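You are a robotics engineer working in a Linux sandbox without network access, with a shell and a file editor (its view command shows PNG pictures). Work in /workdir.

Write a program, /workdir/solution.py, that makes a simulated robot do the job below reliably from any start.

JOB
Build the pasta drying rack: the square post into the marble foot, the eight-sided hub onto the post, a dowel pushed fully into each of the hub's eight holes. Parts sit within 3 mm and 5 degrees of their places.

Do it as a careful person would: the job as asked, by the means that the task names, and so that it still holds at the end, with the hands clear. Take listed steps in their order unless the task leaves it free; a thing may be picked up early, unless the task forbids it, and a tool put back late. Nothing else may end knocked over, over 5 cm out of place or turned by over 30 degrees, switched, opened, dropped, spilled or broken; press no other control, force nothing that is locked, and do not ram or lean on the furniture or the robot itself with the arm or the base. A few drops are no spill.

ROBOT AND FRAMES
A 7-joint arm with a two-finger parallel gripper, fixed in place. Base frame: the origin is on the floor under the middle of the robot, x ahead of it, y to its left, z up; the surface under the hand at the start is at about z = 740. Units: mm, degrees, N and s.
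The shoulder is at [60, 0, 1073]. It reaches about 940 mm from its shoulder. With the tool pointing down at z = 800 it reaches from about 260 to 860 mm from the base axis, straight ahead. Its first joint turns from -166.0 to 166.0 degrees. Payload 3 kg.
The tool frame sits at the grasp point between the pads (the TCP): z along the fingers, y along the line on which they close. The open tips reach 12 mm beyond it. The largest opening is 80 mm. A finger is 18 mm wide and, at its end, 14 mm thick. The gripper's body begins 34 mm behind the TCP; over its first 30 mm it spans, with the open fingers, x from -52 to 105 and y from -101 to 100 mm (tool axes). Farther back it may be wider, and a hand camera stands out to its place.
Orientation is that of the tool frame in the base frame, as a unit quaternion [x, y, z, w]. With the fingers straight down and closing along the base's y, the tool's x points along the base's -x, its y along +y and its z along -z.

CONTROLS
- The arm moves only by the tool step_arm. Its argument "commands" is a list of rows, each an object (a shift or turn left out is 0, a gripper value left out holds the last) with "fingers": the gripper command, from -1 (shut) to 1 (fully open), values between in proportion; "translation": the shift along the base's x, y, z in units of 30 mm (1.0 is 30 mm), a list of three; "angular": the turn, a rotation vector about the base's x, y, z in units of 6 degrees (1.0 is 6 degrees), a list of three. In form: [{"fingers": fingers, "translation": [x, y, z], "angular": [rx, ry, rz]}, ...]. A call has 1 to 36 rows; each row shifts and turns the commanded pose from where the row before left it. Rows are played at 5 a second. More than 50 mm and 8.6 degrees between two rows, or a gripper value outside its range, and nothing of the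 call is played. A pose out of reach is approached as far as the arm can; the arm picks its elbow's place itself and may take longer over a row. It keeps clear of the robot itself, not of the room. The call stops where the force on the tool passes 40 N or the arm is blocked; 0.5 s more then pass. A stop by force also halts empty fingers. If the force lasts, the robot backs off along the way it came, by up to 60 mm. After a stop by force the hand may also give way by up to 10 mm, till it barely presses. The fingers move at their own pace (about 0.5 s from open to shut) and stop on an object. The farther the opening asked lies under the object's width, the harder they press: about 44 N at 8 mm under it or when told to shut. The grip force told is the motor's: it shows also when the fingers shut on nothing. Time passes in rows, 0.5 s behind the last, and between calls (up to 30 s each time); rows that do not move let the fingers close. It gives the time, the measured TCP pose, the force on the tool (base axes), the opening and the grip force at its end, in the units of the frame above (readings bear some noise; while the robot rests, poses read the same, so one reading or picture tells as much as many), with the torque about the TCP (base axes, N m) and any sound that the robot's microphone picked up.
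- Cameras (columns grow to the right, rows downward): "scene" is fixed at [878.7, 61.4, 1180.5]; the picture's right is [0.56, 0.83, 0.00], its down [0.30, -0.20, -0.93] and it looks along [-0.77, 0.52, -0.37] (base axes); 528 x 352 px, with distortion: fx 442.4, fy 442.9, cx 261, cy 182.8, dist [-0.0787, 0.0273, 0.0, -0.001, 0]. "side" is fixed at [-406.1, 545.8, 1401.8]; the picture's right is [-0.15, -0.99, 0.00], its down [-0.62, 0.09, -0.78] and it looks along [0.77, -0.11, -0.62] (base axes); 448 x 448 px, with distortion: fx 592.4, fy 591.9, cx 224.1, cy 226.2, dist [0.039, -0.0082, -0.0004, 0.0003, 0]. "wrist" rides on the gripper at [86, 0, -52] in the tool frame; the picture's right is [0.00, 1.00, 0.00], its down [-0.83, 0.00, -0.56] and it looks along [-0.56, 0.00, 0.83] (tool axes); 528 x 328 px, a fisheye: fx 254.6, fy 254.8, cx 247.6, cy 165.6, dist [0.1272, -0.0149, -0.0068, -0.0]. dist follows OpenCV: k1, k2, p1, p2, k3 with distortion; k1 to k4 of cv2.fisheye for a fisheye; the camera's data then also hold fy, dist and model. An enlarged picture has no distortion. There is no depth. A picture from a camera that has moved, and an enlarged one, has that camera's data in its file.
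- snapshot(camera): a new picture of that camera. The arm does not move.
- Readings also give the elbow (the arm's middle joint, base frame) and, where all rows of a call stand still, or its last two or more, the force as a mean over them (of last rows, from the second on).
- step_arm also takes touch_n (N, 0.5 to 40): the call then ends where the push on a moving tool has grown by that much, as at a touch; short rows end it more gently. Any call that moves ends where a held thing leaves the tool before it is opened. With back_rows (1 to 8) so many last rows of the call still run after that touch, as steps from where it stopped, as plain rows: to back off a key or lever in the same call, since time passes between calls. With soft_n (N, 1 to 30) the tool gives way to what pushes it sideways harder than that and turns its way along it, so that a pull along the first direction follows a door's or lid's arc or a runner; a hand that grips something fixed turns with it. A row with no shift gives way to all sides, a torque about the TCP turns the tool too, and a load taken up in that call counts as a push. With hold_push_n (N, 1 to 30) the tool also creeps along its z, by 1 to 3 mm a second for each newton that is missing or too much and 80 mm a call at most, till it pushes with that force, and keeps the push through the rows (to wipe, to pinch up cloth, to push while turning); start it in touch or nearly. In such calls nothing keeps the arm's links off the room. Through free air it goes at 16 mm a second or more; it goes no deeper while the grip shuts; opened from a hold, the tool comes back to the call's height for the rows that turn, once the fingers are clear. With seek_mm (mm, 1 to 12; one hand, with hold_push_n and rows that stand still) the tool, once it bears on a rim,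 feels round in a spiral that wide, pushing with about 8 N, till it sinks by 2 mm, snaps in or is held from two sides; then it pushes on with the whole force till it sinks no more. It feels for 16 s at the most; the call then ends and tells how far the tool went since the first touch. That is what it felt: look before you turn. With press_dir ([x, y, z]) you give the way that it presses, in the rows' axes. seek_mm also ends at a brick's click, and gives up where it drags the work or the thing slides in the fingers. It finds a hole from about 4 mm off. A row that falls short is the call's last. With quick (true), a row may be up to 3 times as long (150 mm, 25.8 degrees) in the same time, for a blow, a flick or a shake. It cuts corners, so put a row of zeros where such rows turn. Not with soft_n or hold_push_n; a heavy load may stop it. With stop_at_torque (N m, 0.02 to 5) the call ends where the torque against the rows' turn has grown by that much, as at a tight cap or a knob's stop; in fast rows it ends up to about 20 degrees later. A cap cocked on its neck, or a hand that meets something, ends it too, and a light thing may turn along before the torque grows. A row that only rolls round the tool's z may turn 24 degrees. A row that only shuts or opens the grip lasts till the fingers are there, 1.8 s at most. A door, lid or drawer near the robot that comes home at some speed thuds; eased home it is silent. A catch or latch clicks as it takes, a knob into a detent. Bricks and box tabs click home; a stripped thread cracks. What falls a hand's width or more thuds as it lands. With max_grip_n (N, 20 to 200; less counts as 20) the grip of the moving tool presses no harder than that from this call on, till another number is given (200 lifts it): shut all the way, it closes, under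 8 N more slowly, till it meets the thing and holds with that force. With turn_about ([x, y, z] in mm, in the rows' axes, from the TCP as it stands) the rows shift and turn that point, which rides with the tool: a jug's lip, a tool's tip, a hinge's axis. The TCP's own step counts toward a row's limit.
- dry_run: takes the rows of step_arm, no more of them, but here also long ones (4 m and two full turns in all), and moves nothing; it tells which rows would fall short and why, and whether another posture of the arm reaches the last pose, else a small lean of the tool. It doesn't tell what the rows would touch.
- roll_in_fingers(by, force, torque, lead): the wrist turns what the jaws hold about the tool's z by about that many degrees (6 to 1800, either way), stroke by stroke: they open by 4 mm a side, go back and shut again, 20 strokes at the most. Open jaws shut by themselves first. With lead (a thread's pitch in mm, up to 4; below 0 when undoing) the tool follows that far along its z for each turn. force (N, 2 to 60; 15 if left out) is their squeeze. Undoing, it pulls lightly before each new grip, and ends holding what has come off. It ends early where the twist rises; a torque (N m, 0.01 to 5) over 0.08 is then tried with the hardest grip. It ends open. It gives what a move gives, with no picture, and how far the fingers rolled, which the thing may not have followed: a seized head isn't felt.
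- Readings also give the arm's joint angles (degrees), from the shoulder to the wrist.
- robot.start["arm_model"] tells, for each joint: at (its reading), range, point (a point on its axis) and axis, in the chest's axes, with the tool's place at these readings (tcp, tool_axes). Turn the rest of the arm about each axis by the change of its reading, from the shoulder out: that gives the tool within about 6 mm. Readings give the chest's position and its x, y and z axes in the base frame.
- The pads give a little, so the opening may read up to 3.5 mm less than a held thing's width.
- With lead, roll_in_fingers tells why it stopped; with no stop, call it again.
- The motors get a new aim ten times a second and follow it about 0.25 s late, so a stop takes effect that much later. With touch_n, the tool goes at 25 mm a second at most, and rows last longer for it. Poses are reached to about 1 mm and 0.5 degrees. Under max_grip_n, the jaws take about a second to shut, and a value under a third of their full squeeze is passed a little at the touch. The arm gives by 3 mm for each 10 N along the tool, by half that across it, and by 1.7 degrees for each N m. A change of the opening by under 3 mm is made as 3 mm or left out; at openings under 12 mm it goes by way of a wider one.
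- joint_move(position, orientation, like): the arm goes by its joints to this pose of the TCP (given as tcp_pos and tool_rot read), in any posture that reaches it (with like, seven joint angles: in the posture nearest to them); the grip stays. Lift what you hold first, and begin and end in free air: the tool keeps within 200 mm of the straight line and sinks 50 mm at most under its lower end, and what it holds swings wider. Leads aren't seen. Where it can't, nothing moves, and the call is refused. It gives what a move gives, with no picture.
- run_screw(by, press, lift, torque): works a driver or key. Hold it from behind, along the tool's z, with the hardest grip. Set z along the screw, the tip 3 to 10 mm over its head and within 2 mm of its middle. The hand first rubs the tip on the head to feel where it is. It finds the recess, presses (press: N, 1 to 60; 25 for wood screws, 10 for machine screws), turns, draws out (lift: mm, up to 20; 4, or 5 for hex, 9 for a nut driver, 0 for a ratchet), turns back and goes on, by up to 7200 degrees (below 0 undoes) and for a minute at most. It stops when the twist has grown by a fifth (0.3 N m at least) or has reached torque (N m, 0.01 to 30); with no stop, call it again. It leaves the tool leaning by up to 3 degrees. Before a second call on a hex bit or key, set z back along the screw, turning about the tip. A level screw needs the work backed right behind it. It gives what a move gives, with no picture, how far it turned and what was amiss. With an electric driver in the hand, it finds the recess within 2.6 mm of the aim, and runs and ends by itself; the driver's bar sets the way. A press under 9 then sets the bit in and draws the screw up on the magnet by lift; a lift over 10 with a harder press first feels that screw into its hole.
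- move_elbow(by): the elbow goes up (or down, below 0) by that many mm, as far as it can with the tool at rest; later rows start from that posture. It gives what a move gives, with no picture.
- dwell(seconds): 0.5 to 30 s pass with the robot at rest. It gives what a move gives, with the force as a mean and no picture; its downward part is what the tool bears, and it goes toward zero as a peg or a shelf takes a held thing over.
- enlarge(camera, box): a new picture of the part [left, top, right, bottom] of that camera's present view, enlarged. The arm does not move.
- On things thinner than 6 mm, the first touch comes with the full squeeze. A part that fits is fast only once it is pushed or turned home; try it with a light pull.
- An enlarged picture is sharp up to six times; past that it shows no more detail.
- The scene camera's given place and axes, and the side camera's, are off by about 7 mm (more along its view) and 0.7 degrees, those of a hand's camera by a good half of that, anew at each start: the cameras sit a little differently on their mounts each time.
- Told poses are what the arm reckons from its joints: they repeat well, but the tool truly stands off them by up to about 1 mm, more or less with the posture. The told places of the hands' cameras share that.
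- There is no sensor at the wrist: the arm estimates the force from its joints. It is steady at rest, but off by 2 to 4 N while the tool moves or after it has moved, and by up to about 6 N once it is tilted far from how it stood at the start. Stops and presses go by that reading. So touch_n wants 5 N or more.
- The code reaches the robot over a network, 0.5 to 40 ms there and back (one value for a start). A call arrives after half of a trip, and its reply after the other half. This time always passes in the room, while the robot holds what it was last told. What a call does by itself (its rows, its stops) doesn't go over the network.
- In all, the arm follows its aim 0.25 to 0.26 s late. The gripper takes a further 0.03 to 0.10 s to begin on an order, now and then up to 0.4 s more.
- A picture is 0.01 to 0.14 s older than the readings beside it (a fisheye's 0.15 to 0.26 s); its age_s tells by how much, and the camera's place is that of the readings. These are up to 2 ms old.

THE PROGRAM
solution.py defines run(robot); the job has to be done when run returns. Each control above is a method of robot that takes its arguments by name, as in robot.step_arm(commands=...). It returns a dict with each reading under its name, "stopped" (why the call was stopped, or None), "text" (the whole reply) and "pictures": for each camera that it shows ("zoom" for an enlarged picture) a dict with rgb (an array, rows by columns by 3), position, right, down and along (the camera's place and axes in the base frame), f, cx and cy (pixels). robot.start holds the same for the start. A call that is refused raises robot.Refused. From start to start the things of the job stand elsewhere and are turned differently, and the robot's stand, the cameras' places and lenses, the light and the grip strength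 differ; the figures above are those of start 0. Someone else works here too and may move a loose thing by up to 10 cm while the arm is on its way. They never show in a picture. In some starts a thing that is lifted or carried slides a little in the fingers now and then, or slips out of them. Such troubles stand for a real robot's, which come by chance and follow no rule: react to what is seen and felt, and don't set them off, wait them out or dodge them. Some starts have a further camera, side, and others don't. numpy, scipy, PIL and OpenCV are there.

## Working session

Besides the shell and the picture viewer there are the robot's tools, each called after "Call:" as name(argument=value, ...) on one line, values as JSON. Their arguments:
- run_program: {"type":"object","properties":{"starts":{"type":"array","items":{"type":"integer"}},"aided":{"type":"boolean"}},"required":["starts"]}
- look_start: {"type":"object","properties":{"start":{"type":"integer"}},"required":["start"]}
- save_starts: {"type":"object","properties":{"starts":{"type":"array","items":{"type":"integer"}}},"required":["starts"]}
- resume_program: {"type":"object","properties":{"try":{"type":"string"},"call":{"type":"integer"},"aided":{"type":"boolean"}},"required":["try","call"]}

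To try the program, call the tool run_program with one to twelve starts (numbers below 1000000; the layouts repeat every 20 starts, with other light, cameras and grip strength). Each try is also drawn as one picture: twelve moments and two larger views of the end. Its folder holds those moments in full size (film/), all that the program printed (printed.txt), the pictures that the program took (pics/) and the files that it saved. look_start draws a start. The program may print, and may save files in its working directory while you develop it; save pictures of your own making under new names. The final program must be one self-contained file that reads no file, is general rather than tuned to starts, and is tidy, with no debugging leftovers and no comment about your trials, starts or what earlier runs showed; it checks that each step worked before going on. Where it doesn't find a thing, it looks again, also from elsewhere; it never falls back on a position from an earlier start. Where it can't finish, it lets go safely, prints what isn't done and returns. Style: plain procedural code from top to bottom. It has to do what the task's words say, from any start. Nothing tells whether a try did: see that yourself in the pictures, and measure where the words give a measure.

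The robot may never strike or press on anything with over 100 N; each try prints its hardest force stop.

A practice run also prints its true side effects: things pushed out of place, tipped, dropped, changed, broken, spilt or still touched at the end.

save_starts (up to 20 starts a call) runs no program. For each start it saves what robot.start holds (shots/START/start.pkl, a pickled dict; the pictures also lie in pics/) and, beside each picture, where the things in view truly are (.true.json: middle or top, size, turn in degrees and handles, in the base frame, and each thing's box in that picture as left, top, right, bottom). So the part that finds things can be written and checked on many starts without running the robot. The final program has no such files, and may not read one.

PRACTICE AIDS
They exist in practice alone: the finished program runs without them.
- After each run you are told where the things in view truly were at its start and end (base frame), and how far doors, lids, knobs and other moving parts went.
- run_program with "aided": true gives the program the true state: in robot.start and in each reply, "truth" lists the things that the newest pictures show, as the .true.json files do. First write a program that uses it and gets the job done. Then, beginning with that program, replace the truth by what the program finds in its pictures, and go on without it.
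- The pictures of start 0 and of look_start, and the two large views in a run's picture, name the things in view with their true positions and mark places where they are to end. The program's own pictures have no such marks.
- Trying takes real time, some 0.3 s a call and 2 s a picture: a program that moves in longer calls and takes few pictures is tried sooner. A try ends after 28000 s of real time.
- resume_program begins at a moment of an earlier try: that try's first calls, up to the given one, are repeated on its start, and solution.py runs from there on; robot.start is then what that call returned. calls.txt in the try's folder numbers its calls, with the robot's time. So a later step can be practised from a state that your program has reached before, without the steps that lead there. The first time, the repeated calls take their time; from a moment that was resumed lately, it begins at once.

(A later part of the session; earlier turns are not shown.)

```bash
cd /workdir; cat src/30_vision.py src/35_room.py
```

```text
# ---------------------------------------------------------------- pictures

def make_view(picture):
    """A picture with its camera's data."""
    told = pose(picture["position"], np.column_stack([picture["right"], picture["down"], picture["along"]]))
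    rgb = picture["rgb"].astype(np.float32)
    return SimpleNamespace(
        told=told, camera=told, rgb=rgb, smooth=cv2.GaussianBlur(rgb, (0, 0), 0.9),
        focal=np.array([picture["f"], picture.get("fy", picture["f"])]),
        centre=np.array([picture["cx"], picture["cy"]]), size=np.array(rgb.shape[1::-1]),
        model=picture.get("model"), dist=picture.get("dist"), tcp=told, boxes=[], beads=np.zeros((0, 4)))


def screened(view, beads):
    """The view, with these beads known to stand in the way."""
    if view is not None:
        view.beads = np.vstack([view.beads, beads])
    return view


def project(view, points):
    c = (np.asarray(points, float) - view.camera[:3, 3]) @ view.camera[:3, :3]
    if view.model == "fisheye":
        k = view.dist
        r = np.maximum(np.linalg.norm(c[..., :2], axis=-1, keepdims=True), 1e-9)
        t = np.minimum(np.arctan2(r, c[..., 2:]), 1.45)
        flat = c[..., :2] / r * t * (1 + t ** 2 * (k[0] + t ** 2 * (k[1] + t ** 2 * (k[2] + t ** 2 * k[3]))))
    else:
        flat = c[..., :2] / np.maximum(c[..., 2:], 1e-3)
    return flat * view.focal + view.centre


def in_picture(view, pixels, margin=3):
    return ((pixels > margin) & (pixels < view.size - 1 - margin)).all(-1)


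def sample(image, pixels):
    pixels = np.clip(pixels, -1e4, 1e4).astype(np.float32)
    return cv2.remap(image, pixels[..., 0], pixels[..., 1], cv2.INTER_LINEAR, borderMode=cv2.BORDER_REPLICATE)


def past_beads(eye, points, beads):
    """Which points the eye sees past the beads."""
    length = np.linalg.norm(points - eye, axis=1, keepdims=True)
    middles = beads[:, :3] - eye
    along = (points - eye) / length @ middles.T
    return ~(((middles ** 2).sum(1) - along ** 2 < beads[:, 3] ** 2) & (along > 0) & (along < length)).any(1)


def unblocked(view, points):
    """Which points the camera sees past the fingers and what they hold."""
    free = past_beads(view.camera[:3, 3], points, view.beads)
    eye = place(inverse(view.tcp), view.camera[:3, 3])
    rays = place(inverse(view.tcp), points) - eye
    for box in view.boxes:
        shares = (box - eye)[:, None] / np.where(abs(rays) < 1e-9, 1e-9, rays)
        free &= shares.min(0).max(1) > np.minimum(shares.max(0).min(1), 1)
    return free


# ---------------------------------------------------------------- the parts' edges

def line_edge(a, b, count):
    points = np.linspace(a, b, count + 2)[1:-1]
    return points, np.tile(unit(np.subtract(b, a)), (count, 1))


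def polygon_edge(sides, half, z, count):
    """Points, tangents and outward normals of a level regular polygon."""
    normals = np.repeat([heading(360 * i / sides) for i in range(sides)], count, 0)
    tangents = np.cross(Z, normals)
    along = np.tile(np.linspace(-0.8, 0.8, count), sides)[:, None] * half * np.tan(np.pi / sides)
    return normals * half + tangents * along + Z * z, tangents, normals


def circle_edge(middle, u, v, radius, count):
    a = np.arange(count)[:, None] * 2 * np.pi / count
    normals = np.cos(a) * u + np.sin(a) * v
    return middle + radius * normals, np.cos(a) * v - np.sin(a) * u, normals


def facing(eye, edge):
    """The cosine under which the eye sees the face at each point of an edge."""
    return (unit(eye - edge[0]) * edge[2]).sum(1)


def pick(edge, chosen):
    return edge[0][chosen], edge[1][chosen]


def join(edges):
    return np.vstack([e[0] for e in edges]), np.vstack([e[1] for e in edges])


def foot_edges(eye):
    top = polygon_edge(4, COLLAR_HALF - 0.25, COLLAR_TOP, 10)
    base = polygon_edge(4, COLLAR_HALF - 0.25, MARBLE_TOP, 5)
    rim = circle_edge(Z * (MARBLE_TOP - 1.0), X, Y, FOOT_RADIUS - 0.6, 48)
    return join([polygon_edge(4, SOCKET_HALF, COLLAR_TOP, 14), pick(top, facing(eye, top) < -0.05),
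                 pick(base, facing(eye, base) > 0.15), pick(rim, facing(eye, rim) < -0.2)])


def hub_edges(eye):
    top = polygon_edge(8, HUB_HALF - 0.1, HUB_TOP - 0.1, 10)
    under = polygon_edge(8, HUB_HALF - 0.1, HUB_UNDERSIDE + 0.3, 6)
    knob = np.array([[0, 0, z, KNOB_RADIUS + 3] for z in (HUB_TOP + 2, HUB_TOP + 10, KNOB_TOP - 8)])
    side = facing(eye, top)
    edges = [pick(top, ((side < -0.03) | (side > 0.25)) & past_beads(eye, top[0], knob)),
             pick(under, facing(eye, under) > 0.15), circle_edge(Z * KNOB_TOP, X, Y, KNOB_RADIUS - 3.0, 20)]
    for k in range(8):
        out = heading(45 * k)
        middle = out * HUB_HALF + Z * HOLE_HEIGHT
        if unit(eye - middle) @ out > 0.3:
            edges.append(circle_edge(middle, np.cross(Z, out), Z, HOLE_RADIUS, 14))
    return join(edges)


def collar_edges(eye):
    """The outline of the square collar under the hub, as far as it shows beneath the octagon."""
    bottom = polygon_edge(4, COLLAR_HALF, 0.0, 14)
    edges = [pick(bottom, facing(eye, bottom) > 0.1)]
    for k in range(4):
        if (eye @ heading(90 * k) > COLLAR_HALF) != (eye @ heading(90 * k + 90) > COLLAR_HALF):
            corner = heading(90 * k + 45) * COLLAR_HALF * np.sqrt(2)
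            edges.append(line_edge(corner, corner + Z * HUB_UNDERSIDE, 14))
    points, tangents = join(edges)
    crossing = points + (eye - points) * (HUB_UNDERSIDE - points[:, 2:]) / (eye[2] - points[:, 2:])
    return pick((points, tangents), np.linalg.norm(crossing[:, :2], axis=1) > 1.1 * HUB_HALF)


def post_edges(eye):
    """The outline of the post, whose edges are rounded."""
    half = np.array([POST_HALF, POST_HALF, POST_LENGTH / 2])
    edges = []
    for i, j, k, count, rounding in ((0, 1, 2, 80, 1.2), (0, 2, 1, 12, 3.0), (1, 2, 0, 12, 3.0)):
        for si, sj in ((1, 1), (1, -1), (-1, 1), (-1, -1)):
            if (si * eye[i] > half[i]) != (sj * eye[j] > half[j]):
                corner = np.zeros(3)
                corner[[i, j]] = si * (half[i] - rounding), sj * (half[j] - rounding)
                along = np.eye(3)[k]
                out = unit(np.cross(along, eye - corner))
                corner = corner + out * rounding * np.sign(out @ corner)
                edges.append(line_edge(corner - along * (half[k] - 2), corner + along * (half[k] - 2), count))
    return join(edges)


def lying_post_edges(eye):
    """The post with its x up. Its side lies in shadow, so the top face's edge shows better than the lower one."""
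    edge = post_edges(eye)
    lower = (edge[0][:, 0] < 0) & (abs(edge[1][:, 2]) > 0.5)
    if not lower.any():
        return edge
    upper, half = np.array([1, np.sign(eye[1]), 0]) * (POST_HALF - 0.5), Z * (POST_LENGTH / 2 - 2)
    kept = (abs(eye[1]) > 0.3 * eye[0]) & (np.arange(len(lower)) % 2 == 0)
    return join([line_edge(upper - half, upper + half, 80), pick(edge, ~lower | kept)])


def stand_edges(eye):
    """The foot's edges that show past the post standing in it, and the lower part of that post."""
    post = in_socket(np.eye(4))
    points, tangents = post_edges(place(inverse(post), eye))
    sides, foot = (place(post, points), tangents @ post[:3, :3].T), foot_edges(eye)
    return join([pick(foot, past_beads(eye, foot[0], beads_at(POST, post))),
                 pick(sides, abs(sides[0][:, 2] - COLLAR_TOP - 35) < 30)])


def dowel_edges(eye):
    """The outline of a dowel, whose ends are chamfered."""
    chamfer = 1.5
    half = DOWEL_LENGTH / 2
    toward, across = level(eye), np.cross(Z, level(eye))
    lean = min(DOWEL_RADIUS / np.hypot(eye[0], eye[1]), 0.9)
    edges = []
    for s in (1, -1):
        side = DOWEL_RADIUS * (lean * toward + s * np.sqrt(1 - lean ** 2) * across)
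        edges.append(line_edge(side - Z * (half - 2), side + Z * (half - 2), 80))
        height = s * eye[2] - half
        inset = 0 if abs(height) < np.hypot(eye[0], eye[1]) else chamfer
        rim = circle_edge(Z * s * (half - inset), toward, across, DOWEL_RADIUS - chamfer + inset, 40)
        edges.append(pick(rim, rim[2] @ toward * np.sign(height) < -0.3))
    return join(edges)


def spoke_edges(eye):
    """The outline of a dowel as far as it stands out of the hub."""
    edge = dowel_edges(eye)
    return pick(edge, edge[0][:, 2] > 2 * HOLE_DEPTH - DOWEL_LENGTH / 2)


def end_edges(model):
    """Of a bar's edges, those that run across it."""
    def edges(eye):
        edge = model(eye)
        return pick(edge, abs(edge[1][:, 2]) < 0.5)
    return edges


# ---------------------------------------------------------------- fitting edges

def expected_edges(view, model, T):
    """The model's edge points that the view should show: in the base frame, in pixels, and their normals."""
    eye = view.camera[:3, 3]
    points, tangents = model(place(inverse(T), eye))
    points, tangents = place(T, points), tangents @ T[:3, :3].T
    pixels = project(view, points)
    shown = in_picture(view, pixels) & unblocked(view, points)
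    normals = unit(project(view, points + 0.1 * tangents) - pixels)[:, ::-1] * [1, -1]
    return points[shown], pixels[shown], normals[shown]


def match_edges(view, model, T, reach):
    """Looks for the strongest edge within reach (mm) of each expected edge point."""
    points, pixels, normals = expected_edges(view, model, T)
    if len(points) == 0:
        return None
    scale = view.focal[0] / np.linalg.norm(points - view.camera[:3, 3], axis=1)
    span = np.maximum(reach * scale, 2.0)[:, None]
    steps = np.arange(-np.ceil(span.max()) - 1, np.ceil(span.max()) + 1.1, 0.5)
    line = pixels[:, None] + normals[:, None] * steps[:, None]
    sideways = (normals[:, ::-1] * [1, -1])[:, None]
    profile = sum(sample(view.smooth, line + k * sideways) for k in (-1.5, 0, 1.5)) / 3
    slope = np.linalg.norm(profile[:, 2:] - profile[:, :-2], axis=2)
    steps = steps[1:-1]
    peaks = (slope[:, 1:-1] >= slope[:, :-2]) & (slope[:, 1:-1] > slope[:, 2:]) & (abs(steps[1:-1]) <= span)
    weight = np.sqrt(slope[:, 1:-1]) * peaks * np.exp(-0.5 * (steps[1:-1] / span) ** 2)
    best = weight.argmax(1) + 1
    a, b, c = (slope[np.arange(len(points)), best + k] for k in (-1, 0, 1))
    offset = steps[best] + 0.5 * np.clip(0.5 * (a - c) / np.minimum(a - 2 * b + c, -1e-6), -1, 1)
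    found = (weight.max(1) > 0) & (b > 3.0)
    return SimpleNamespace(view=view, points=points, normals=normals, scale=scale, offset=offset, found=found,
                           pixels=pixels + offset[:, None] * normals)


def fit(views, model, start, shift_sd, turn_sd, reaches=(3.0, 2.0, 1.2, 0.7, 0.5), pivot=(0, 0, 0)):
    """The pose near start at which the model's edges lie on the pictures' edges, and the share that do.

    shift_sd and turn_sd tell how far it may differ from start along and about the part's own axes.
    """
    sd = np.r_[np.broadcast_to(shift_sd, 3), np.broadcast_to(turn_sd, 3)].astype(float)
    pivot = np.array(pivot, float)

    def moved(x):
        return start @ pose(x[:3] + pivot, turn(x[3:])) @ pose(-pivot)

    x = np.zeros(6)
    for reach in reaches:
        matches = [m for m in (match_edges(v, model, moved(x), reach) for v in views) if m]
        if sum(m.found.sum() for m in matches) < 12:
            return start, 0.0
        local = [place(inverse(moved(x)), m.points[m.found]) for m in matches]
        noise = np.concatenate([np.maximum(0.35, 0.2 * reach * m.scale[m.found]) for m in matches])

        def misses(x):
            T = moved(x)
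            return np.concatenate([((project(m.view, place(T, p)) - m.pixels[m.found]) * m.normals[m.found]).sum(1)
                                   for m, p in zip(matches, local)]) / noise

        for _ in range(4):
            r = misses(x)
            J = np.column_stack([(misses(x + 0.01 * e) - r) / 0.01 for e in np.eye(6)])
            w = 0.1 / (1 + (r / 2) ** 2) ** 2
            x = x - np.linalg.solve(J.T @ (J * w[:, None]) + np.diag(sd ** -2), J.T @ (w * r) + x / sd ** 2)
    return moved(x), agreement(views, model, moved(x), 0.3 * len(views))


def agreement(views, model, T, tolerance=0.3, fewest=30):
    """The share of the expected edge points that have an edge within the tolerance (mm, or 0.7 pixels)."""
    matches = [m for m in (match_edges(v, model, T, 3 * tolerance) for v in views) if m]
    hits = sum((m.found & (abs(m.offset) < np.maximum(0.7, tolerance * m.scale))).sum() for m in matches)
    return hits / max(sum(len(m.points) for m in matches), fewest)


def level_grid(reach, step):
    ticks = np.arange(-reach, reach + 0.1, step)
    return np.array([(a, b, 0) for a in ticks for b in ticks])


def edge_field(view, T, step):
    """Which way and how much the picture's colour changes, blurred to suit a search round T by steps (mm)."""
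    blur = max(0.9, 0.6 * step * view.focal[0] / apart(T, view.camera))
    soft = cv2.GaussianBlur(np.sqrt(view.rgb + 10), (0, 0), blur)
    dx, dy = (cv2.Sobel(soft, -1, *d, scale=blur / 8) for d in ((1, 0), (0, 1)))
    return np.dstack([(dx * dx).sum(2), (dx * dy).sum(2), (dy * dy).sum(2)])


def edge_scores(view, field, points, normals, shifts):
    """For each shift of the points, how clearly the picture has edges there with these normals (0 to 1)."""
    if len(points) < 4:
        return np.zeros(len(shifts))
    pixels = project(view, points + shifts[:, None])
    g, (nx, ny) = sample(field, pixels), normals.T
    across = g[..., 0] * nx ** 2 + 2 * g[..., 1] * nx * ny + g[..., 2] * ny ** 2
    total = g[..., 0] + g[..., 2] + 1e-9
    clear = (across / total) ** 4 * np.sqrt(total / (total + 0.3)) * in_picture(view, pixels, 1)
    return clear.sum(1) / max(len(points), 15)


def best_shift(view, model, guesses, shifts, step):
    """Tries each guessed pose with each shift. Gives the one whose edges match the picture best."""
    field = edge_field(view, guesses[0], step)
    best, best_score = guesses[0], 0.0
    for T in guesses:
        points, _, normals = expected_edges(view, model, T)
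        scores = edge_scores(view, field, points[::2], normals[::2], shifts)
        if scores.max() > best_score:
            best, best_score = shifted(T, shifts[scores.argmax()]), scores.max()
    return best


def best_fit(view, model, guesses, shifts, step, *fit_options):
    """Fits from each guessed pose with its best shift. Gives the best of these fits."""
    starts = [best_shift(view, model, [T], shifts, step) for T in guesses]
    return max((fit([view], model, T, *fit_options) for T in starts), key=lambda result: result[1])


def darkness(view, part, T, shifts=np.zeros((1, 3))):
    """For each shift of a bar, the share of its ends' points that have a dark gap just inside them instead of wood."""
    points = expected_edges(view, end_edges(part.edges), T)[0]
    if len(points) == 0:
        return np.zeros(len(shifts))
    inward = np.sign((T[:3, 3] - points) @ T[:3, 2])[:, None] * T[:3, 2]
    shades = [sample(view.smooth, project(view, points + inward * d + shifts[:, None])).mean(2) for d in (2, 14, 26)]
    return (3 * shades[0] < np.max(shades, axis=0)).mean(1)


def slide_to_ends(views, part, T, slides):
    """Slides a bar along its length to where its ends show best and its sides stop."""
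    along = T[:3, 2]
    shifts, scores = slides[:, None] * along, -0.1 * abs(slides) / abs(slides).max()
    for view in views:
        field = edge_field(view, T, 1.0)
        points, _, normals = expected_edges(view, end_edges(part.edges), T)
        scores = scores + edge_scores(view, field, points, normals, shifts) - darkness(view, part, T, shifts)
        points, _, normals = expected_edges(view, part.edges, T)
        z = (points - T[:3, 3]) @ along
        last = abs(abs(z) - part.length / 2 + 11) < 8
        beyond = points[last] + np.sign(z[last, None]) * along * 22
        scores = scores + 0.5 * (edge_scores(view, field, points[last], normals[last], shifts)
                                 - edge_scores(view, field, beyond, normals[last], shifts))
    return shifted(T, shifts[scores.argmax()])


def roughness(view, part, T):
    """The share of a bar's length on which its colour changes in steps, unlike smooth wood's."""
    points = np.linspace(*ends(T, part.length - 16), int(part.length / 2))
    points = points + unit(view.camera[:3, 3] - points) * part.width / 2
    pixels = project(view, points)
    shown = in_picture(view, pixels) & unblocked(view, points)
    shade = np.log(sample(view.smooth, pixels[None])[0].mean(1) + 15)
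    steps = abs(np.diff(shade))[shown[1:] & shown[:-1]]
    return (steps > 0.1).sum() / max(len(steps), 10)


# ---------------------------------------------------------------- spotting parts

MAP_STEP = 2.0


def top_map(view, middle, radius, z):
    """The picture laid onto the level plane at height z: its colours, where they are known, and the points."""
    ticks = np.arange(-radius, radius + 0.1, MAP_STEP)
    gx, gy = np.meshgrid(middle[0] + ticks, middle[1] + ticks)
    points = np.dstack([gx, gy, np.full_like(gx, z)])
    pixels = project(view, points)
    known = in_picture(view, pixels, 1)
    known[known] = unblocked(view, points[known])
    return sample(view.smooth, pixels), known, points


def strongest(score, count, spacing):
    """The cells of the highest separate peaks."""
    score = score.astype(np.float32)
    cells = []
    for _ in range(count):
        row, column = np.unravel_index(score.argmax(), score.shape)
        if score[row, column] <= 0:
            break
        cells.append((row, column))
        cv2.circle(score, (int(column), int(row)), int(spacing / MAP_STEP), 0, -1)
    return cells


def find_blocks(view, part, middle, radius, floor):
    """Poses of the brown blobs that look like the foot or the hub, the likeliest first."""
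    size, height, period = (HUB_HALF, HUB_TOP, 45) if part is HUB else (COLLAR_HALF, 45.0, 90)
    colours, known, points = top_map(view, middle, radius, floor + height)
    red, green, blue = np.log(colours + 12).transpose(2, 0, 1)
    brown = (np.clip(np.minimum(red - green, 2 * (green - blue)), 0, 0.45) * known).astype(np.float32)
    blobs = (cv2.GaussianBlur(brown, (0, 0), 0.6 * size / MAP_STEP)
             - cv2.GaussianBlur(brown, (0, 0), 1.5 * size / MAP_STEP))
    found = []
    for cell in strongest(blobs - 0.03, 5, 60):
        guesses = [upright(np.r_[points[cell][:2], floor], yaw) for yaw in np.arange(0, period, 7.5)]
        T = best_shift(view, part.edges, guesses, level_grid(15, 2.5), 2.5)
        found.append(fit([view], part.edges, T, (10, 10, 6), (0.5, 0.5, 8)))
    return [T for T, quality in sorted(found, key=lambda item: -item[1]) if quality > 0.45]


def find_bars(view, middle, radius, z, length, width, count):
    """Poses of level, light wooden bars of about this size, the clearest first."""
    colours, known, points = top_map(view, middle, radius, z)
    if known.sum() < 100:
        return []
    wood = ((colours[..., 0] - colours[..., 2]) / np.median(colours[known].mean(1))).astype(np.float32)
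    side = wood.shape[0]
    flank, cells = int(round((0.75 * width + 5) / MAP_STEP)), int(length / MAP_STEP) | 1
    best, best_angle = np.zeros_like(wood), np.zeros_like(wood)
    for angle in np.arange(0, 180, 2.5):
        M = cv2.getRotationMatrix2D(((side - 1) / 2, (side - 1) / 2), angle, 1)
        valid = cv2.warpAffine(known.astype(np.float32), M, (side, side))
        patch = cv2.blur(cv2.warpAffine(wood, M, (side, side)), (3, max(1, int(width / 4)) | 1))
        ridge = patch - np.maximum(np.roll(patch, flank, 0), np.roll(patch, -flank, 0))
        ridge = valid * np.tanh(np.maximum(ridge, 0) / 0.25)
        beyond = cv2.blur(ridge, (7, 1))
        beyond = np.roll(beyond, cells // 2 + 5, 1) + np.roll(beyond, -(cells // 2 + 5), 1)
        score = cv2.blur(ridge, (cells, 1), borderType=cv2.BORDER_CONSTANT) - 0.2 * beyond
        score = cv2.warpAffine(score, M, (side, side), flags=cv2.INTER_LINEAR | cv2.WARP_INVERSE_MAP)
        best_angle[score > best] = angle
        best = np.maximum(best, score)
    bars = []
    while len(bars) < count and best.max() > 0.4:
        cell = np.unravel_index(best.argmax(), best.shape)
        bars.append(pose(points[cell], axes(heading(best_angle[cell]), Z)))
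        parallel = abs(wrap(best_angle - best_angle[cell], 180)) < 20
        best[(distance_to_segment(points, *ends(bars[-1], 1.3 * length)) < width) & parallel] = 0
    return bars


# ---------------------------------------------------------------- keeping clear

def bead_ring(count, radius, z, size, first=0.0):
    return [[*(heading(first + 360 * i / count) * radius + Z * z), size] for i in range(count)]


def bead_row(length, size, count):
    return [[0, 0, z, size] for z in np.linspace(size - length / 2, length / 2 - size, count)]


# Each part with its edges, how far a fit may shift and turn it as it lies, the share of its edges that must be
# seen, the beads (middle and radius) that stand for its body, and the fingers' opening on it and round it.
FOOT = SimpleNamespace(
    name="foot", edges=foot_edges, shift_sd=(5, 5, 3), turn_sd=(0.3, 0.3, 5), least=0.72,
    beads=np.array(bead_ring(40, 75, 24.5, 6) + bead_ring(12, 50, 14, 16) + bead_ring(4, 21, 49, 8, 45)))
STAND = SimpleNamespace(
    name="foot with the post", edges=stand_edges, shift_sd=(5, 5, 3), turn_sd=(0.3, 0.3, 5), least=0.62,
    beads=FOOT.beads)
POST = SimpleNamespace(
    name="post", edges=lying_post_edges, shift_sd=(1, 5, 5), turn_sd=(3, 0.3, 0.5), least=0.62,
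    beads=np.array(bead_row(POST_LENGTH + 12, 16, 28)), length=POST_LENGTH, width=2 * POST_HALF, opening=40.0)
HUB = SimpleNamespace(
    name="hub", edges=hub_edges, shift_sd=(5, 5, 3), turn_sd=(1, 1, 4), least=0.68,
    beads=np.array(bead_ring(16, 31, 40, 13) + bead_ring(4, 18, 9, 12, 45) + bead_ring(8, 9, 74, 4)
                   + [[0, 0, 22, 26], [0, 0, 52, 14], [0, 0, 64, 14]]), width=2 * KNOB_RADIUS, opening=46.0)
DOWEL = SimpleNamespace(
    name="dowel", edges=dowel_edges, shift_sd=(3, 4, 4), turn_sd=(3, 0.5, 0.01), least=0.72,
    beads=np.array(bead_row(DOWEL_LENGTH + 4, DOWEL_RADIUS, 32)), length=DOWEL_LENGTH, width=2 * DOWEL_RADIUS,
    opening=20.0)
SPOKE = SimpleNamespace(edges=spoke_edges, length=DOWEL_LENGTH)


def beads_at(part, T):
    return np.column_stack([place(T, part.beads[:, :3]), part.beads[:, 3]])


def beads_of(things):
    return np.vstack([[[0, 0, 0, 0]]] + [beads_at(part, T) for part, T in things])


def spokes(scene):
    """The dowels in the hub."""
    return [(DOWEL, scene.hub @ T) for T in scene.filled.values()]


def obstacles(scene, but=None):
    """The beads of all known things, but for any that has the given pose."""
    things = [(FOOT, scene.foot), (POST, scene.post), (HUB, scene.hub)] + [(DOWEL, T) for T in scene.loose]
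    return beads_of([(part, T) for part, T in things + spokes(scene)
                     if T is not None and (but is None or apart(T, but) > 1)])


def hand_clearance(T, opening, load, beads, table):
    """The least distance from the hand, and what it holds, to the beads and the table."""
    boxes = np.concatenate([HAND + [[-2], [2]], finger_boxes(opening)])
    local = place(inverse(T), beads[:, :3])[:, None]
    outside = np.linalg.norm(np.maximum(np.maximum(boxes[:, 0] - local, local - boxes[:, 1]), 0), axis=2)
    gap = min((outside - beads[:, 3:]).min(), (boxes * T[2, :3]).min(1).sum(1).min() + T[2, 3] - table)
    if load:
        held = beads_at(load.part, T @ load.held)
        gap = min(gap, (np.linalg.norm(held[:, None, :3] - beads[:, :3], axis=2) - held[:, 3:] - beads[:, 3]).min())
    return gap


def arm_clearance(arm, joints, beads, table):
    """The least distance from the wrist and the forearm to the beads, or to small things on the table."""
    T, points, directions = chain(arm, joints)
    elbow, wrist, forearm, bulge = points[3], points[5], directions[4], points[5] + 82 * directions[5]
    links = [(place(T, -Z * 140), place(T, -Z * 225), 58), (place(T, -Z * WRIST_BEHIND), wrist, 62),
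             (wrist, bulge, 66), (bulge, wrist - 210 * forearm, 58), (wrist - 200 * forearm, elbow, 70)]
    return min(min((distance_to_segment(beads[:, :3], a, b) - beads[:, 3]).min(), min(a[2], b[2]) - table - 30) - size
               for a, b, size in links)


def rehearse(arm, scene, path, joints, opening, load, but=None):
    """Follows the path in thought. Gives the least clearance on it and the joint angles at its end."""
    beads, least = obstacles(scene, but), np.inf
    for T in path:
        joints = solve(arm, T, joints)
        if joints is None or abs(joints[2]) > 50:
            return -np.inf, None
        least = min(least, hand_clearance(T, opening, load, beads, scene.table),
                    arm_clearance(arm, joints, beads, scene.table) - 4)
    return least, joints


def best_posture(arm, scene, path, opening, load=None, but=None):
    """The joint angles from which the path is best followed, or None, and their merit (up to about 30)."""
    best, best_merit = None, -np.inf
    stretch = min(stretch_left(arm, T) for T in path)
    for joints in postures(arm, path[0]) if stretch > 1 else []:
        gap, last = rehearse(arm, scene, path, joints, opening, load, but)
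        if gap > 0:
            room = min(joint_room(arm, joints), joint_room(arm, last), stretch)
            merit = min(room, 20) - 0.3 * abs(joints[2]) + 0.3 * min(gap, 30)
            if merit > best_merit:
                best, best_merit = joints, merit
    return best, best_merit


def way_up(arm, scene, T, joints, opening, load, inward=None):
    """The corners of a way from the pose up into the free air, the joint angles there, and its clearance.

    Nothing is known of what stands beyond the parts, so from far out the way leads toward the robot. What the
    hand holds is first lifted steeply, clear of the things on the table, and the hub and the dowels keep away
    from the table's edge. On the way the last joint turns away from its stop.
    """
    small = load is not None and load.part is not POST
    roll = np.clip(joints[6], *(arm.range[6] + [28, -35])) - joints[6]
    drift = np.clip(distance_out(arm, T) - (620 if small else 520), 0, 200)
    drift = drift * (toward_robot(arm, T) if inward is None else inward)
    away = np.zeros(3) if scene.foot is None else level(T[:3, 3] - scene.foot[:3, 3])
    height = max(scene.table + FREE_HEIGHT - T[2, 3], 0)
    best = [], None, -np.inf
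    for aside in (0, 40, 80, 120):
        for climb, share in ((100, 0 if small else 0.3),) * bool(load) + ((80, 1), (20, 1), (120, 1), (height, 0)):
            corner = shifted(T, share * drift + aside * away + Z * min(climb, height))
            corner = corner @ upright((0, 0, 0), roll * share * np.linalg.norm(drift) / 200)
            top = shifted(T, drift + aside * away + Z * height) @ upright((0, 0, 0), roll)
            gap, last = rehearse(arm, scene, straight(T, corner, 25) + straight(corner, top, 25), joints, opening, load)
            if gap > best[2] + 2:
                best = [corner, top], last, gap
            if gap > 10:
                return best
    return best


def rise(arm, scene, inward=None):
    """Takes the hand up into the free air, feeling its way where there is little room."""
    corners, _, gap = way_up(arm, scene, arm.aim, arm.joints, arm.opening, arm.load, inward)
    for T in corners or [shifted(arm.aim, Z * max(scene.table + FREE_HEIGHT - arm.aim[2, 3], 0))]:
        if apart(T, arm.aim) > 1:
            move(arm, T, 30 if gap > 5 else 5, **({} if gap > 5 else {"touch_n": 10}))


def travel(arm, scene, T, joints, inward=None):
    """Takes the hand to the pose: straight if it is near and the way is clear, else over everything."""
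    if apart(arm.aim, T) < 220 and np.linalg.norm(difference(arm.aim, T)[1]) < 75:
        gap, last = rehearse(arm, scene, straight(arm.aim, T, 25), arm.joints, arm.opening, arm.load)
        if gap > 10 and abs(last - joints).max() < 25:
            return move(arm, T)
    corners, high_joints, gap = way_up(arm, scene, T, joints, arm.opening, arm.load, inward)
    if gap < 0:
        raise NoWay("there is no clear way")
    rise(arm, scene)
    jump(arm, corners[1], high_joints)
    if apart(corners[0], arm.aim) > 5:
        move(arm, corners[0])
    move(arm, T, 20)


def visit(arm, scene, choices):
    """Takes the hand to the first of these poses that it can reach with room to spare. Tells whether it did."""
    for T in choices:
        if apart(T, arm.aim) < 5 and np.linalg.norm(difference(arm.aim, T)[1]) < 3:
            return True
        joints, merit = best_posture(arm, scene, [T], arm.opening, arm.load)
        if merit > 15 and way_up(arm, scene, T, joints, arm.opening, arm.load)[2] > 8:
            with suppress(NoWay):
                travel(arm, scene, T, joints)
                return True
    return False
```

```bash
cd /workdir; cat src/40_find.py src/45_grip.py
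```

```text
# ---------------------------------------------------------------- finding and measuring

def fit_bar(views, part, T, shift_sd, turn_sd, slides, pivot=(0, 0, 0)):
    """Fits a post or dowel. Gives its pose, the share of its edges seen, and whether an end was made out.

    Only by an end that was made out is it slid along its length, and only within the range of slides.
    """
    fixed = np.broadcast_to(shift_sd, 3) * [1, 1, 0.005]
    T, _ = fit(views, part.edges, T, fixed, turn_sd, (3.0, 3.0, 2.0, 1.0), pivot)
    slid = slide_to_ends(views, part, T, np.arange(slides[0], slides[1] + 0.1, 1.0))
    slid, quality = fit(views, part.edges, slid, shift_sd, turn_sd, (1.5, 1.0, 0.7, 0.5), pivot)
    if any(agreement([view], end_edges(part.edges), slid, 0.6, 10) > 0.45 and darkness(view, part, slid)[0] < 0.6
           for view in views):
        return slid, quality, True
    return *fit(views, part.edges, T, fixed, turn_sd, (0.7, 0.5), pivot), False


def fit_lying_bar(view, part, guess, slack):
    """Like fit_bar, for a bar that lies within slack (mm) of the guess. Only smooth wood counts."""
    guesses = [turned(guess, Z * angle, guess[:3, 3]) for angle in 0.8 * np.arange(4 - slack, slack - 3)]
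    T = best_shift(view, part.edges, guesses, np.arange(-slack, slack + 0.1)[:, None] * level(guess[:3, 1]), 1.0)
    T, quality, end_seen = fit_bar([view], part, T, part.shift_sd, part.turn_sd, (-24, 24))
    return T, quality * (roughness(view, part, T) < 0.2), end_seen


def locate(view, part, guess, slack):
    """The part's pose, within slack (mm) of the guess, or None if the picture doesn't show it there."""
    if view is None:
        return None
    if part is POST or part is DOWEL:
        T, quality, end_seen = fit_lying_bar(view, part, guess, slack)
        quality *= end_seen
    else:
        guesses = [turned(guess, Z * angle, guess[:3, 3]) for angle in (0, -3, 3, -6, 6)]
        T, quality = best_fit(view, part.edges, guesses, level_grid(slack, 1.5), 1.5, part.shift_sd, part.turn_sd)
    return T if quality > part.least else None


def view_of(arm, part, T, border):
    return close_view(arm, beads_at(part, T)[:, :3], part.beads[:, 3].min() + border)


def measure(arm, part, guess, behind=()):
    """Measures a part that should be in view at the guessed pose, maybe partly behind other things."""
    T = locate(screened(view_of(arm, part, guess, 20), beads_of(behind)), part, guess, 12)
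    if T is None:
        raise Trouble(f"the {part.name} isn't where it was")
    return T


def along_ray(first, second, part, T, spot, pitches):
    """Settles what a first view of a bar leaves open, its distance and its pitch, by a second view."""
    ray = unit(spot - first.camera[:3, 3])
    guesses = [turned(T, unit(np.cross(ray, T[:3, 2])) * pitch, spot) for pitch in pitches]
    return best_shift(second, part.edges, guesses, np.arange(-21, 21.1, 1.5)[:, None] * ray, 1.0)


def lookouts(arm, scene, spot, floor):
    """Takes the hand to one high place after another, first over the spot, and yields where it looks."""
    side = azimuth(spot - arm.points[0])
    reach = np.clip(np.linalg.norm((spot - arm.points[0])[:2]), 480, 740)
    height = max(scene.table + FREE_HEIGHT + 100 - floor, 440)
    for swing, nearer in ((0, 0), (-18, 0), (18, 0), (0, 170), (-34, 60), (34, 60)):
        middle = np.r_[arm.points[0, :2], floor] + heading(side + swing) * (reach - nearer)
        choices = [looking_at(arm, middle, hanging(side + swing + camera_side, tilt), height, 10)
                   for camera_side, tilt in ((0, -25), (-30, -25), (0, -35), (0, -45), (-90, -25), (180, -15))]
        if visit(arm, scene, choices):
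            yield middle


def likely_poses(view, part, middle, floor, last_seen, found):
    """Yields where a part may be: what looks like it, where it was, and for a dowel close beside those found."""
    if part is POST:
        yield from find_bars(view, middle, 450, floor + POST_HALF, POST_LENGTH, POST.width, 5)
    elif part is DOWEL:
        yield from find_bars(view, middle, 450, floor + DOWEL_ON_REST, DOWEL_LENGTH, DOWEL.width, 16)
    else:
        yield from find_blocks(view, part, middle, 450, floor)
    yield from (T for T in last_seen if T is not None)
    yield from (T @ pose(Y * side) for T in found for side in (16, -16))


def search(arm, scene, part, spot, floor, count=1, last_seen=()):
    """Looks for so many parts of a kind on a level floor, near the spot first. Gives the poses of those found."""
    def worth_a_look(T):
        all_points = part.edges(place(inverse(T), view.camera[:3, 3]))[0]
        return (all(ends_apart(T, other) > 10 for other in found)
                and 2 * len(expected_edges(view, part.edges, T)[0]) > len(all_points))

    found = []
    for middle in lookouts(arm, scene, spot, floor):
        view = wide_view(arm)
        for guess in filter(worth_a_look, likely_poses(view, part, middle, floor, last_seen, found)):
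            T = locate(view_of(arm, part, guess, 30), part, guess, 9)
            if T is not None and part is DOWEL:
                ray = T[:3, 3] - view.camera[:3, 3]
                T = shifted(T, ray * (guess[2, 3] - T[2, 3]) / ray[2])
            if T is not None and worth_a_look(T):
                found.append(T)
            if len(found) == count:
                return found
    return found


def search_fallen_post(arm, scene, spot):
    """Like search, but from several places at once, for a post that may have come to lie on other things."""
    views, fits = [wide_view(arm) for _ in lookouts(arm, scene, spot, scene.table)], []
    for first, height in product(views, (25, 55)):
        for T in find_bars(first, spot, 450, scene.table + height, POST_LENGTH, POST.width, 2):
            across = np.cross(T[:3, 2], (T - first.camera)[:3, 3])
            second = max(views, key=lambda view: abs(across @ (view.camera - first.camera)[:3, 3]))
            T = along_ray(first, second, POST, T, T[:3, 3], range(-21, 22, 3))
            fits.append(fit_bar(views, POST, T, 6, (3, 4, 6), (-50, 50)))
    return [T for T, quality, end_seen in sorted(fits, key=lambda result: -result[1]) if quality > 0.6 and end_seen][:1]


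def find(arm, scene, part, spot, last_seen=None):
    found = search_fallen_post(arm, scene, spot) if part is POST and scene.tried else []
    found = found or search(arm, scene, part, spot, scene.table, 1, [last_seen])
    if not found:
        raise Trouble(f"the {part.name} is nowhere to be seen")
    return found[0]


def solve_mount(views, foot):
    """The mount's error and the foot's pose that best explain all views, and the worst view's misfit (mm)."""
    error = inverse(views[0].told) @ views[0].camera
    x = np.r_[error[:3, 3], rotvec(error[:3, :3]), foot[:3, 3], azimuth(foot[:3, 0]), np.zeros(3 * len(views))]
    matches = [match_edges(view, foot_edges, view.foot, 0.5) for view in views]
    local = [place(inverse(m.view.foot), m.points[m.found]) for m in matches]

    def misses(x):
        parts = [x[:3] / [4, 4, 8], x[3:6] / 0.6, [(x[8] - TABLE) / 3], x[10:] / 0.15]
        for k, (m, points) in enumerate(zip(matches, local)):
            m.view.camera = m.view.told @ pose(x[:3], turn(x[3:6]))
            pixels = project(m.view, place(upright(x[6:9] + x[10 + 3 * k:13 + 3 * k], x[9]), points))
            parts.append(np.arcsinh(((pixels - m.pixels[m.found]) * m.normals[m.found]).sum(1)))
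        return np.concatenate(parts)

    x = least_squares(misses, x, max_nfev=40).x
    return pose(x[:3], turn(x[3:6])), upright(x[6:9], x[9]), np.linalg.norm(x[10:].reshape(-1, 3), axis=1).max()


def calibrate(arm, scene):
    """Learns how the hand camera sits on its mount, by looking at the foot from several sides."""
    inward = azimuth(toward_robot(arm, scene.foot))
    views = []
    for side, tilt, roll, distance, raised in ((180, -20, 0, 300, 12), (180, -20, 0, 170, 0), (120, -5, 0, 175, -8),
                                               (60, -15, -15, 170, 10), (0, 22, 0, 200, 0), (-50, 0, 15, 170, 10),
                                               (0, 0, 0, 180, 0), (0, 0, 0, 330, 0)):
        T = looking_at(arm, place(scene.foot, Z * 50), hanging(inward + side, tilt, roll), distance, raised)
        if visit(arm, scene, [T]):
            view = view_of(arm, FOOT, scene.foot, 15)
            view.foot = locate(view, FOOT, scene.foot, 15)
            if view.foot is not None:
                views.append(view)
                scene.foot = view.foot
    if len(views) < 5:
        raise Trouble("the foot can't be seen from enough sides")
    mount_error, foot, misfit = solve_mount(views, scene.foot)
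    if misfit > 2.0:
        raise Trouble("the views of the foot don't agree")
    arm.mount_error, arm.calibrated, scene.foot, scene.table = mount_error, True, foot, foot[2, 3]


# ---------------------------------------------------------------- gripping

HOVER = 36.0


def bar_in_hand(pitch, offset, depth):
    """A bar between the pads, so deep beyond the TCP, with its z pitched from the tool's x toward the tool's z."""
    along = turn(-Y * pitch) @ X
    return pose(Z * depth + along * offset, axes(along, -Z))


def bar_grip(arm, bar, sign, lean, held):
    """A grip on a lying bar, with the hand leaning toward the robot, and the low way to it from that side."""
    inward = level(np.cross(bar[:3, 2], Z))
    inward *= 1 if inward @ toward_robot(arm, bar) > 0 else -1
    grip = pose(bar[:3, 3], axes(sign * bar[:3, 2], Z + inward * np.tan(np.radians(lean)))) @ inverse(held)
    path = [shifted(backed(grip, HOVER), inward * 80 + Z * 35), backed(grip, HOVER), grip]
    return SimpleNamespace(bar=bar, held=held, grip=grip, inward=inward, path=path, joints=None)


def can_follow(arm, scene, part, plan):
    """Whether the arm can get to a grip on a bar. Notes the posture for it in the plan."""
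    plan.joints, plan.merit = best_posture(arm, scene, plan.path, part.opening, but=plan.bar)
    return plan.joints is not None and way_up(
        arm, scene, plan.path[0], plan.joints, part.opening, None, plan.inward)[2] > 4


def close_in(arm, scene, part, plan):
    """Brings the hand over a bar, and measures the bar from two places on the way."""
    set_fingers(arm, part.opening)
    travel(arm, scene, plan.path[0], plan.joints, plan.inward)
    first = view_of(arm, part, plan.bar, 20)
    T, quality, end_seen = fit_lying_bar(first, part, plan.bar, 9)
    if quality < part.least:
        T, quality, end_seen = fit_lying_bar(first, part, plan.bar, 24)
    if quality > 0.4:
        move(arm, plan.path[1], 5, touch_n=9)
        second = view_of(arm, part, T, 16)
        T = along_ray(first, second, part, T, T[:3, 3], sorted(range(-21, 22, 3), key=abs))
        T, quality, end_seen = fit_bar([first, second], part, T, 4, (3, 3, part.turn_sd[2]), (-24, 24))
    if quality < part.least or not end_seen:
        raise Trouble(f"the {part.name} isn't where it was")
    return T


def grasp(arm, part, grip, held):
    """Goes down onto a part, shuts the fingers and checks the grip. held is its pose in the tool frame."""
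    move(arm, backed(grip, HOVER), 12)
    steer(arm, [backed(grip, HOVER - 3), backed(grip, HOVER - 6)])
    touched = glide(arm, arm.aim @ pose(Z * (HOVER - 6)), 4, touch_n=8)
    if touched and apart(arm.tcp, grip) > 4:
        move(arm, backed(arm.aim, HOVER), 8)
        raise Trouble(f"the hand met something on its way to the {part.name}")
    set_fingers(arm, 0)
    if not -2.5 < arm.opening - part.width < 1.2:
        set_fingers(arm, part.opening)
        move(arm, backed(arm.aim, HOVER), 8)
        raise Trouble(f"the fingers didn't get hold of the {part.name}")
    miss = inverse(arm.tcp) @ grip
    held = pose(miss[:3, 3] * [1, 0, 1], turn(rotvec(miss[:3, :3]) * Y)) @ held
    arm.load = SimpleNamespace(part=part, held=held, roll=0.0, taken_at=arm.tcp, failures=0)


def load_views(arm, groups, border):
    """An enlarged picture of each group of points on what the hand holds."""
    views = [close_view(arm, place(arm.tcp @ arm.load.held, points), border) for points in groups]
    views = [from_hand(arm, view, arm.tcp) for view in views if view is not None]
    if not views:
        raise Trouble(f"the {arm.load.part.name} can't be seen in the hand")
    for view in views:
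        view.beads = view.beads[:0]
    return views


def update_load(arm, T, quality):
    if quality < 0.5:
        raise Trouble(f"the {arm.load.part.name} can't be made out in the hand")
    arm.load.held = inverse(arm.tcp) @ T


def look_at_held_bar(arm):
    """Measures how a bar lies between the pads, which leave it free to slide and swing in their plane."""
    def merit(result):
        T, quality, end_seen = result
        return quality + 0.15 * end_seen - 0.007 * abs((inverse(before) @ T)[2, 3])

    part = arm.load.part
    for _ in range(3):
        before, gripped = arm.tcp @ arm.load.held, Z * inverse(arm.load.held)[2, 3]
        views = load_views(arm, [np.linspace(gripped, end[:3], 12) for end in part.beads[[0, -1]]], part.width / 2 + 6)
        swings = [turned(before, arm.tcp[:3, 1] * by, place(before, gripped)) for by in (0, 3, -3, 6, -6, 10, -10)]
        fits = [fit_bar(views, part, T, (4, 0.5, 4), (0.5, 4, part.turn_sd[2]), (-15, 15), gripped) for T in swings]
        T, quality, _ = max(fits, key=merit)
        update_load(arm, T, quality)
        if angle_between(before[:3, 2], T[:3, 2]) < 2.5:
            break


def seat(arm, home, depth, look):
    """Lowers the held part into a square fit of this depth and presses it home. Tells whether it went in.

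    Where the part meets the rim, it is twisted under a light push till it sinks, and the farther the more often it
    has failed. If it doesn't sink, it is lifted, measured again by look, and tried a little to the side.
    """
    def hand_at(gap, twist=0.0):
        aimed = turned(shifted(home, home[:3, :3] @ offset + Z * (depth + gap)), Z * twist, home[:3, 3])
        return aimed @ inverse(arm.load.held)

    def sunk():
        return depth - (arm.tcp @ arm.load.held - home)[2, 3]

    step = 1.5 * (1 + arm.load.failures)
    twists = np.copysign(step, arm.load.roll) * np.r_[-1, -2, -1:max(2, abs(arm.load.roll) / step) + 1]
    for offset in sorted(level_grid(5, 2.5), key=np.linalg.norm)[:13]:
        look(arm)
        move(arm, hand_at(13), 5)
        steer(arm, [hand_at(10), hand_at(7), hand_at(4)])
        free = arm.force[2]
        glide(arm, shifted(arm.aim, -Z * (depth + 6)), 2.5, touch_n=12)
        entered = min(sunk(), 3) + 4
        for twist in twists:
            if sunk() < entered:
                press_down(arm, free + 8, 3, hand_at(0, twist))
        if sunk() >= entered:
            press_down(arm, free + 15, 20)
            if sunk() > 0.6 * depth:
                ease_off(arm, free)
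                return True
        glide(arm, shifted(arm.aim, Z * (sunk() + 16)), 3)
    return False


def put_back(arm, scene):
    """Lays what the hand holds down where it was taken from."""
    spot, part = arm.load.taken_at, arm.load.part
    joints, _ = best_posture(arm, scene, [shifted(spot, Z * 40)], arm.opening)
    if joints is None:
        raise Trouble("there is no way back")
    travel(arm, scene, shifted(spot, Z * 40), joints)
    glide(arm, spot, 3, touch_n=6)
    set_fingers(arm, part.opening)
    move(arm, backed(arm.aim, HOVER), 10)
```

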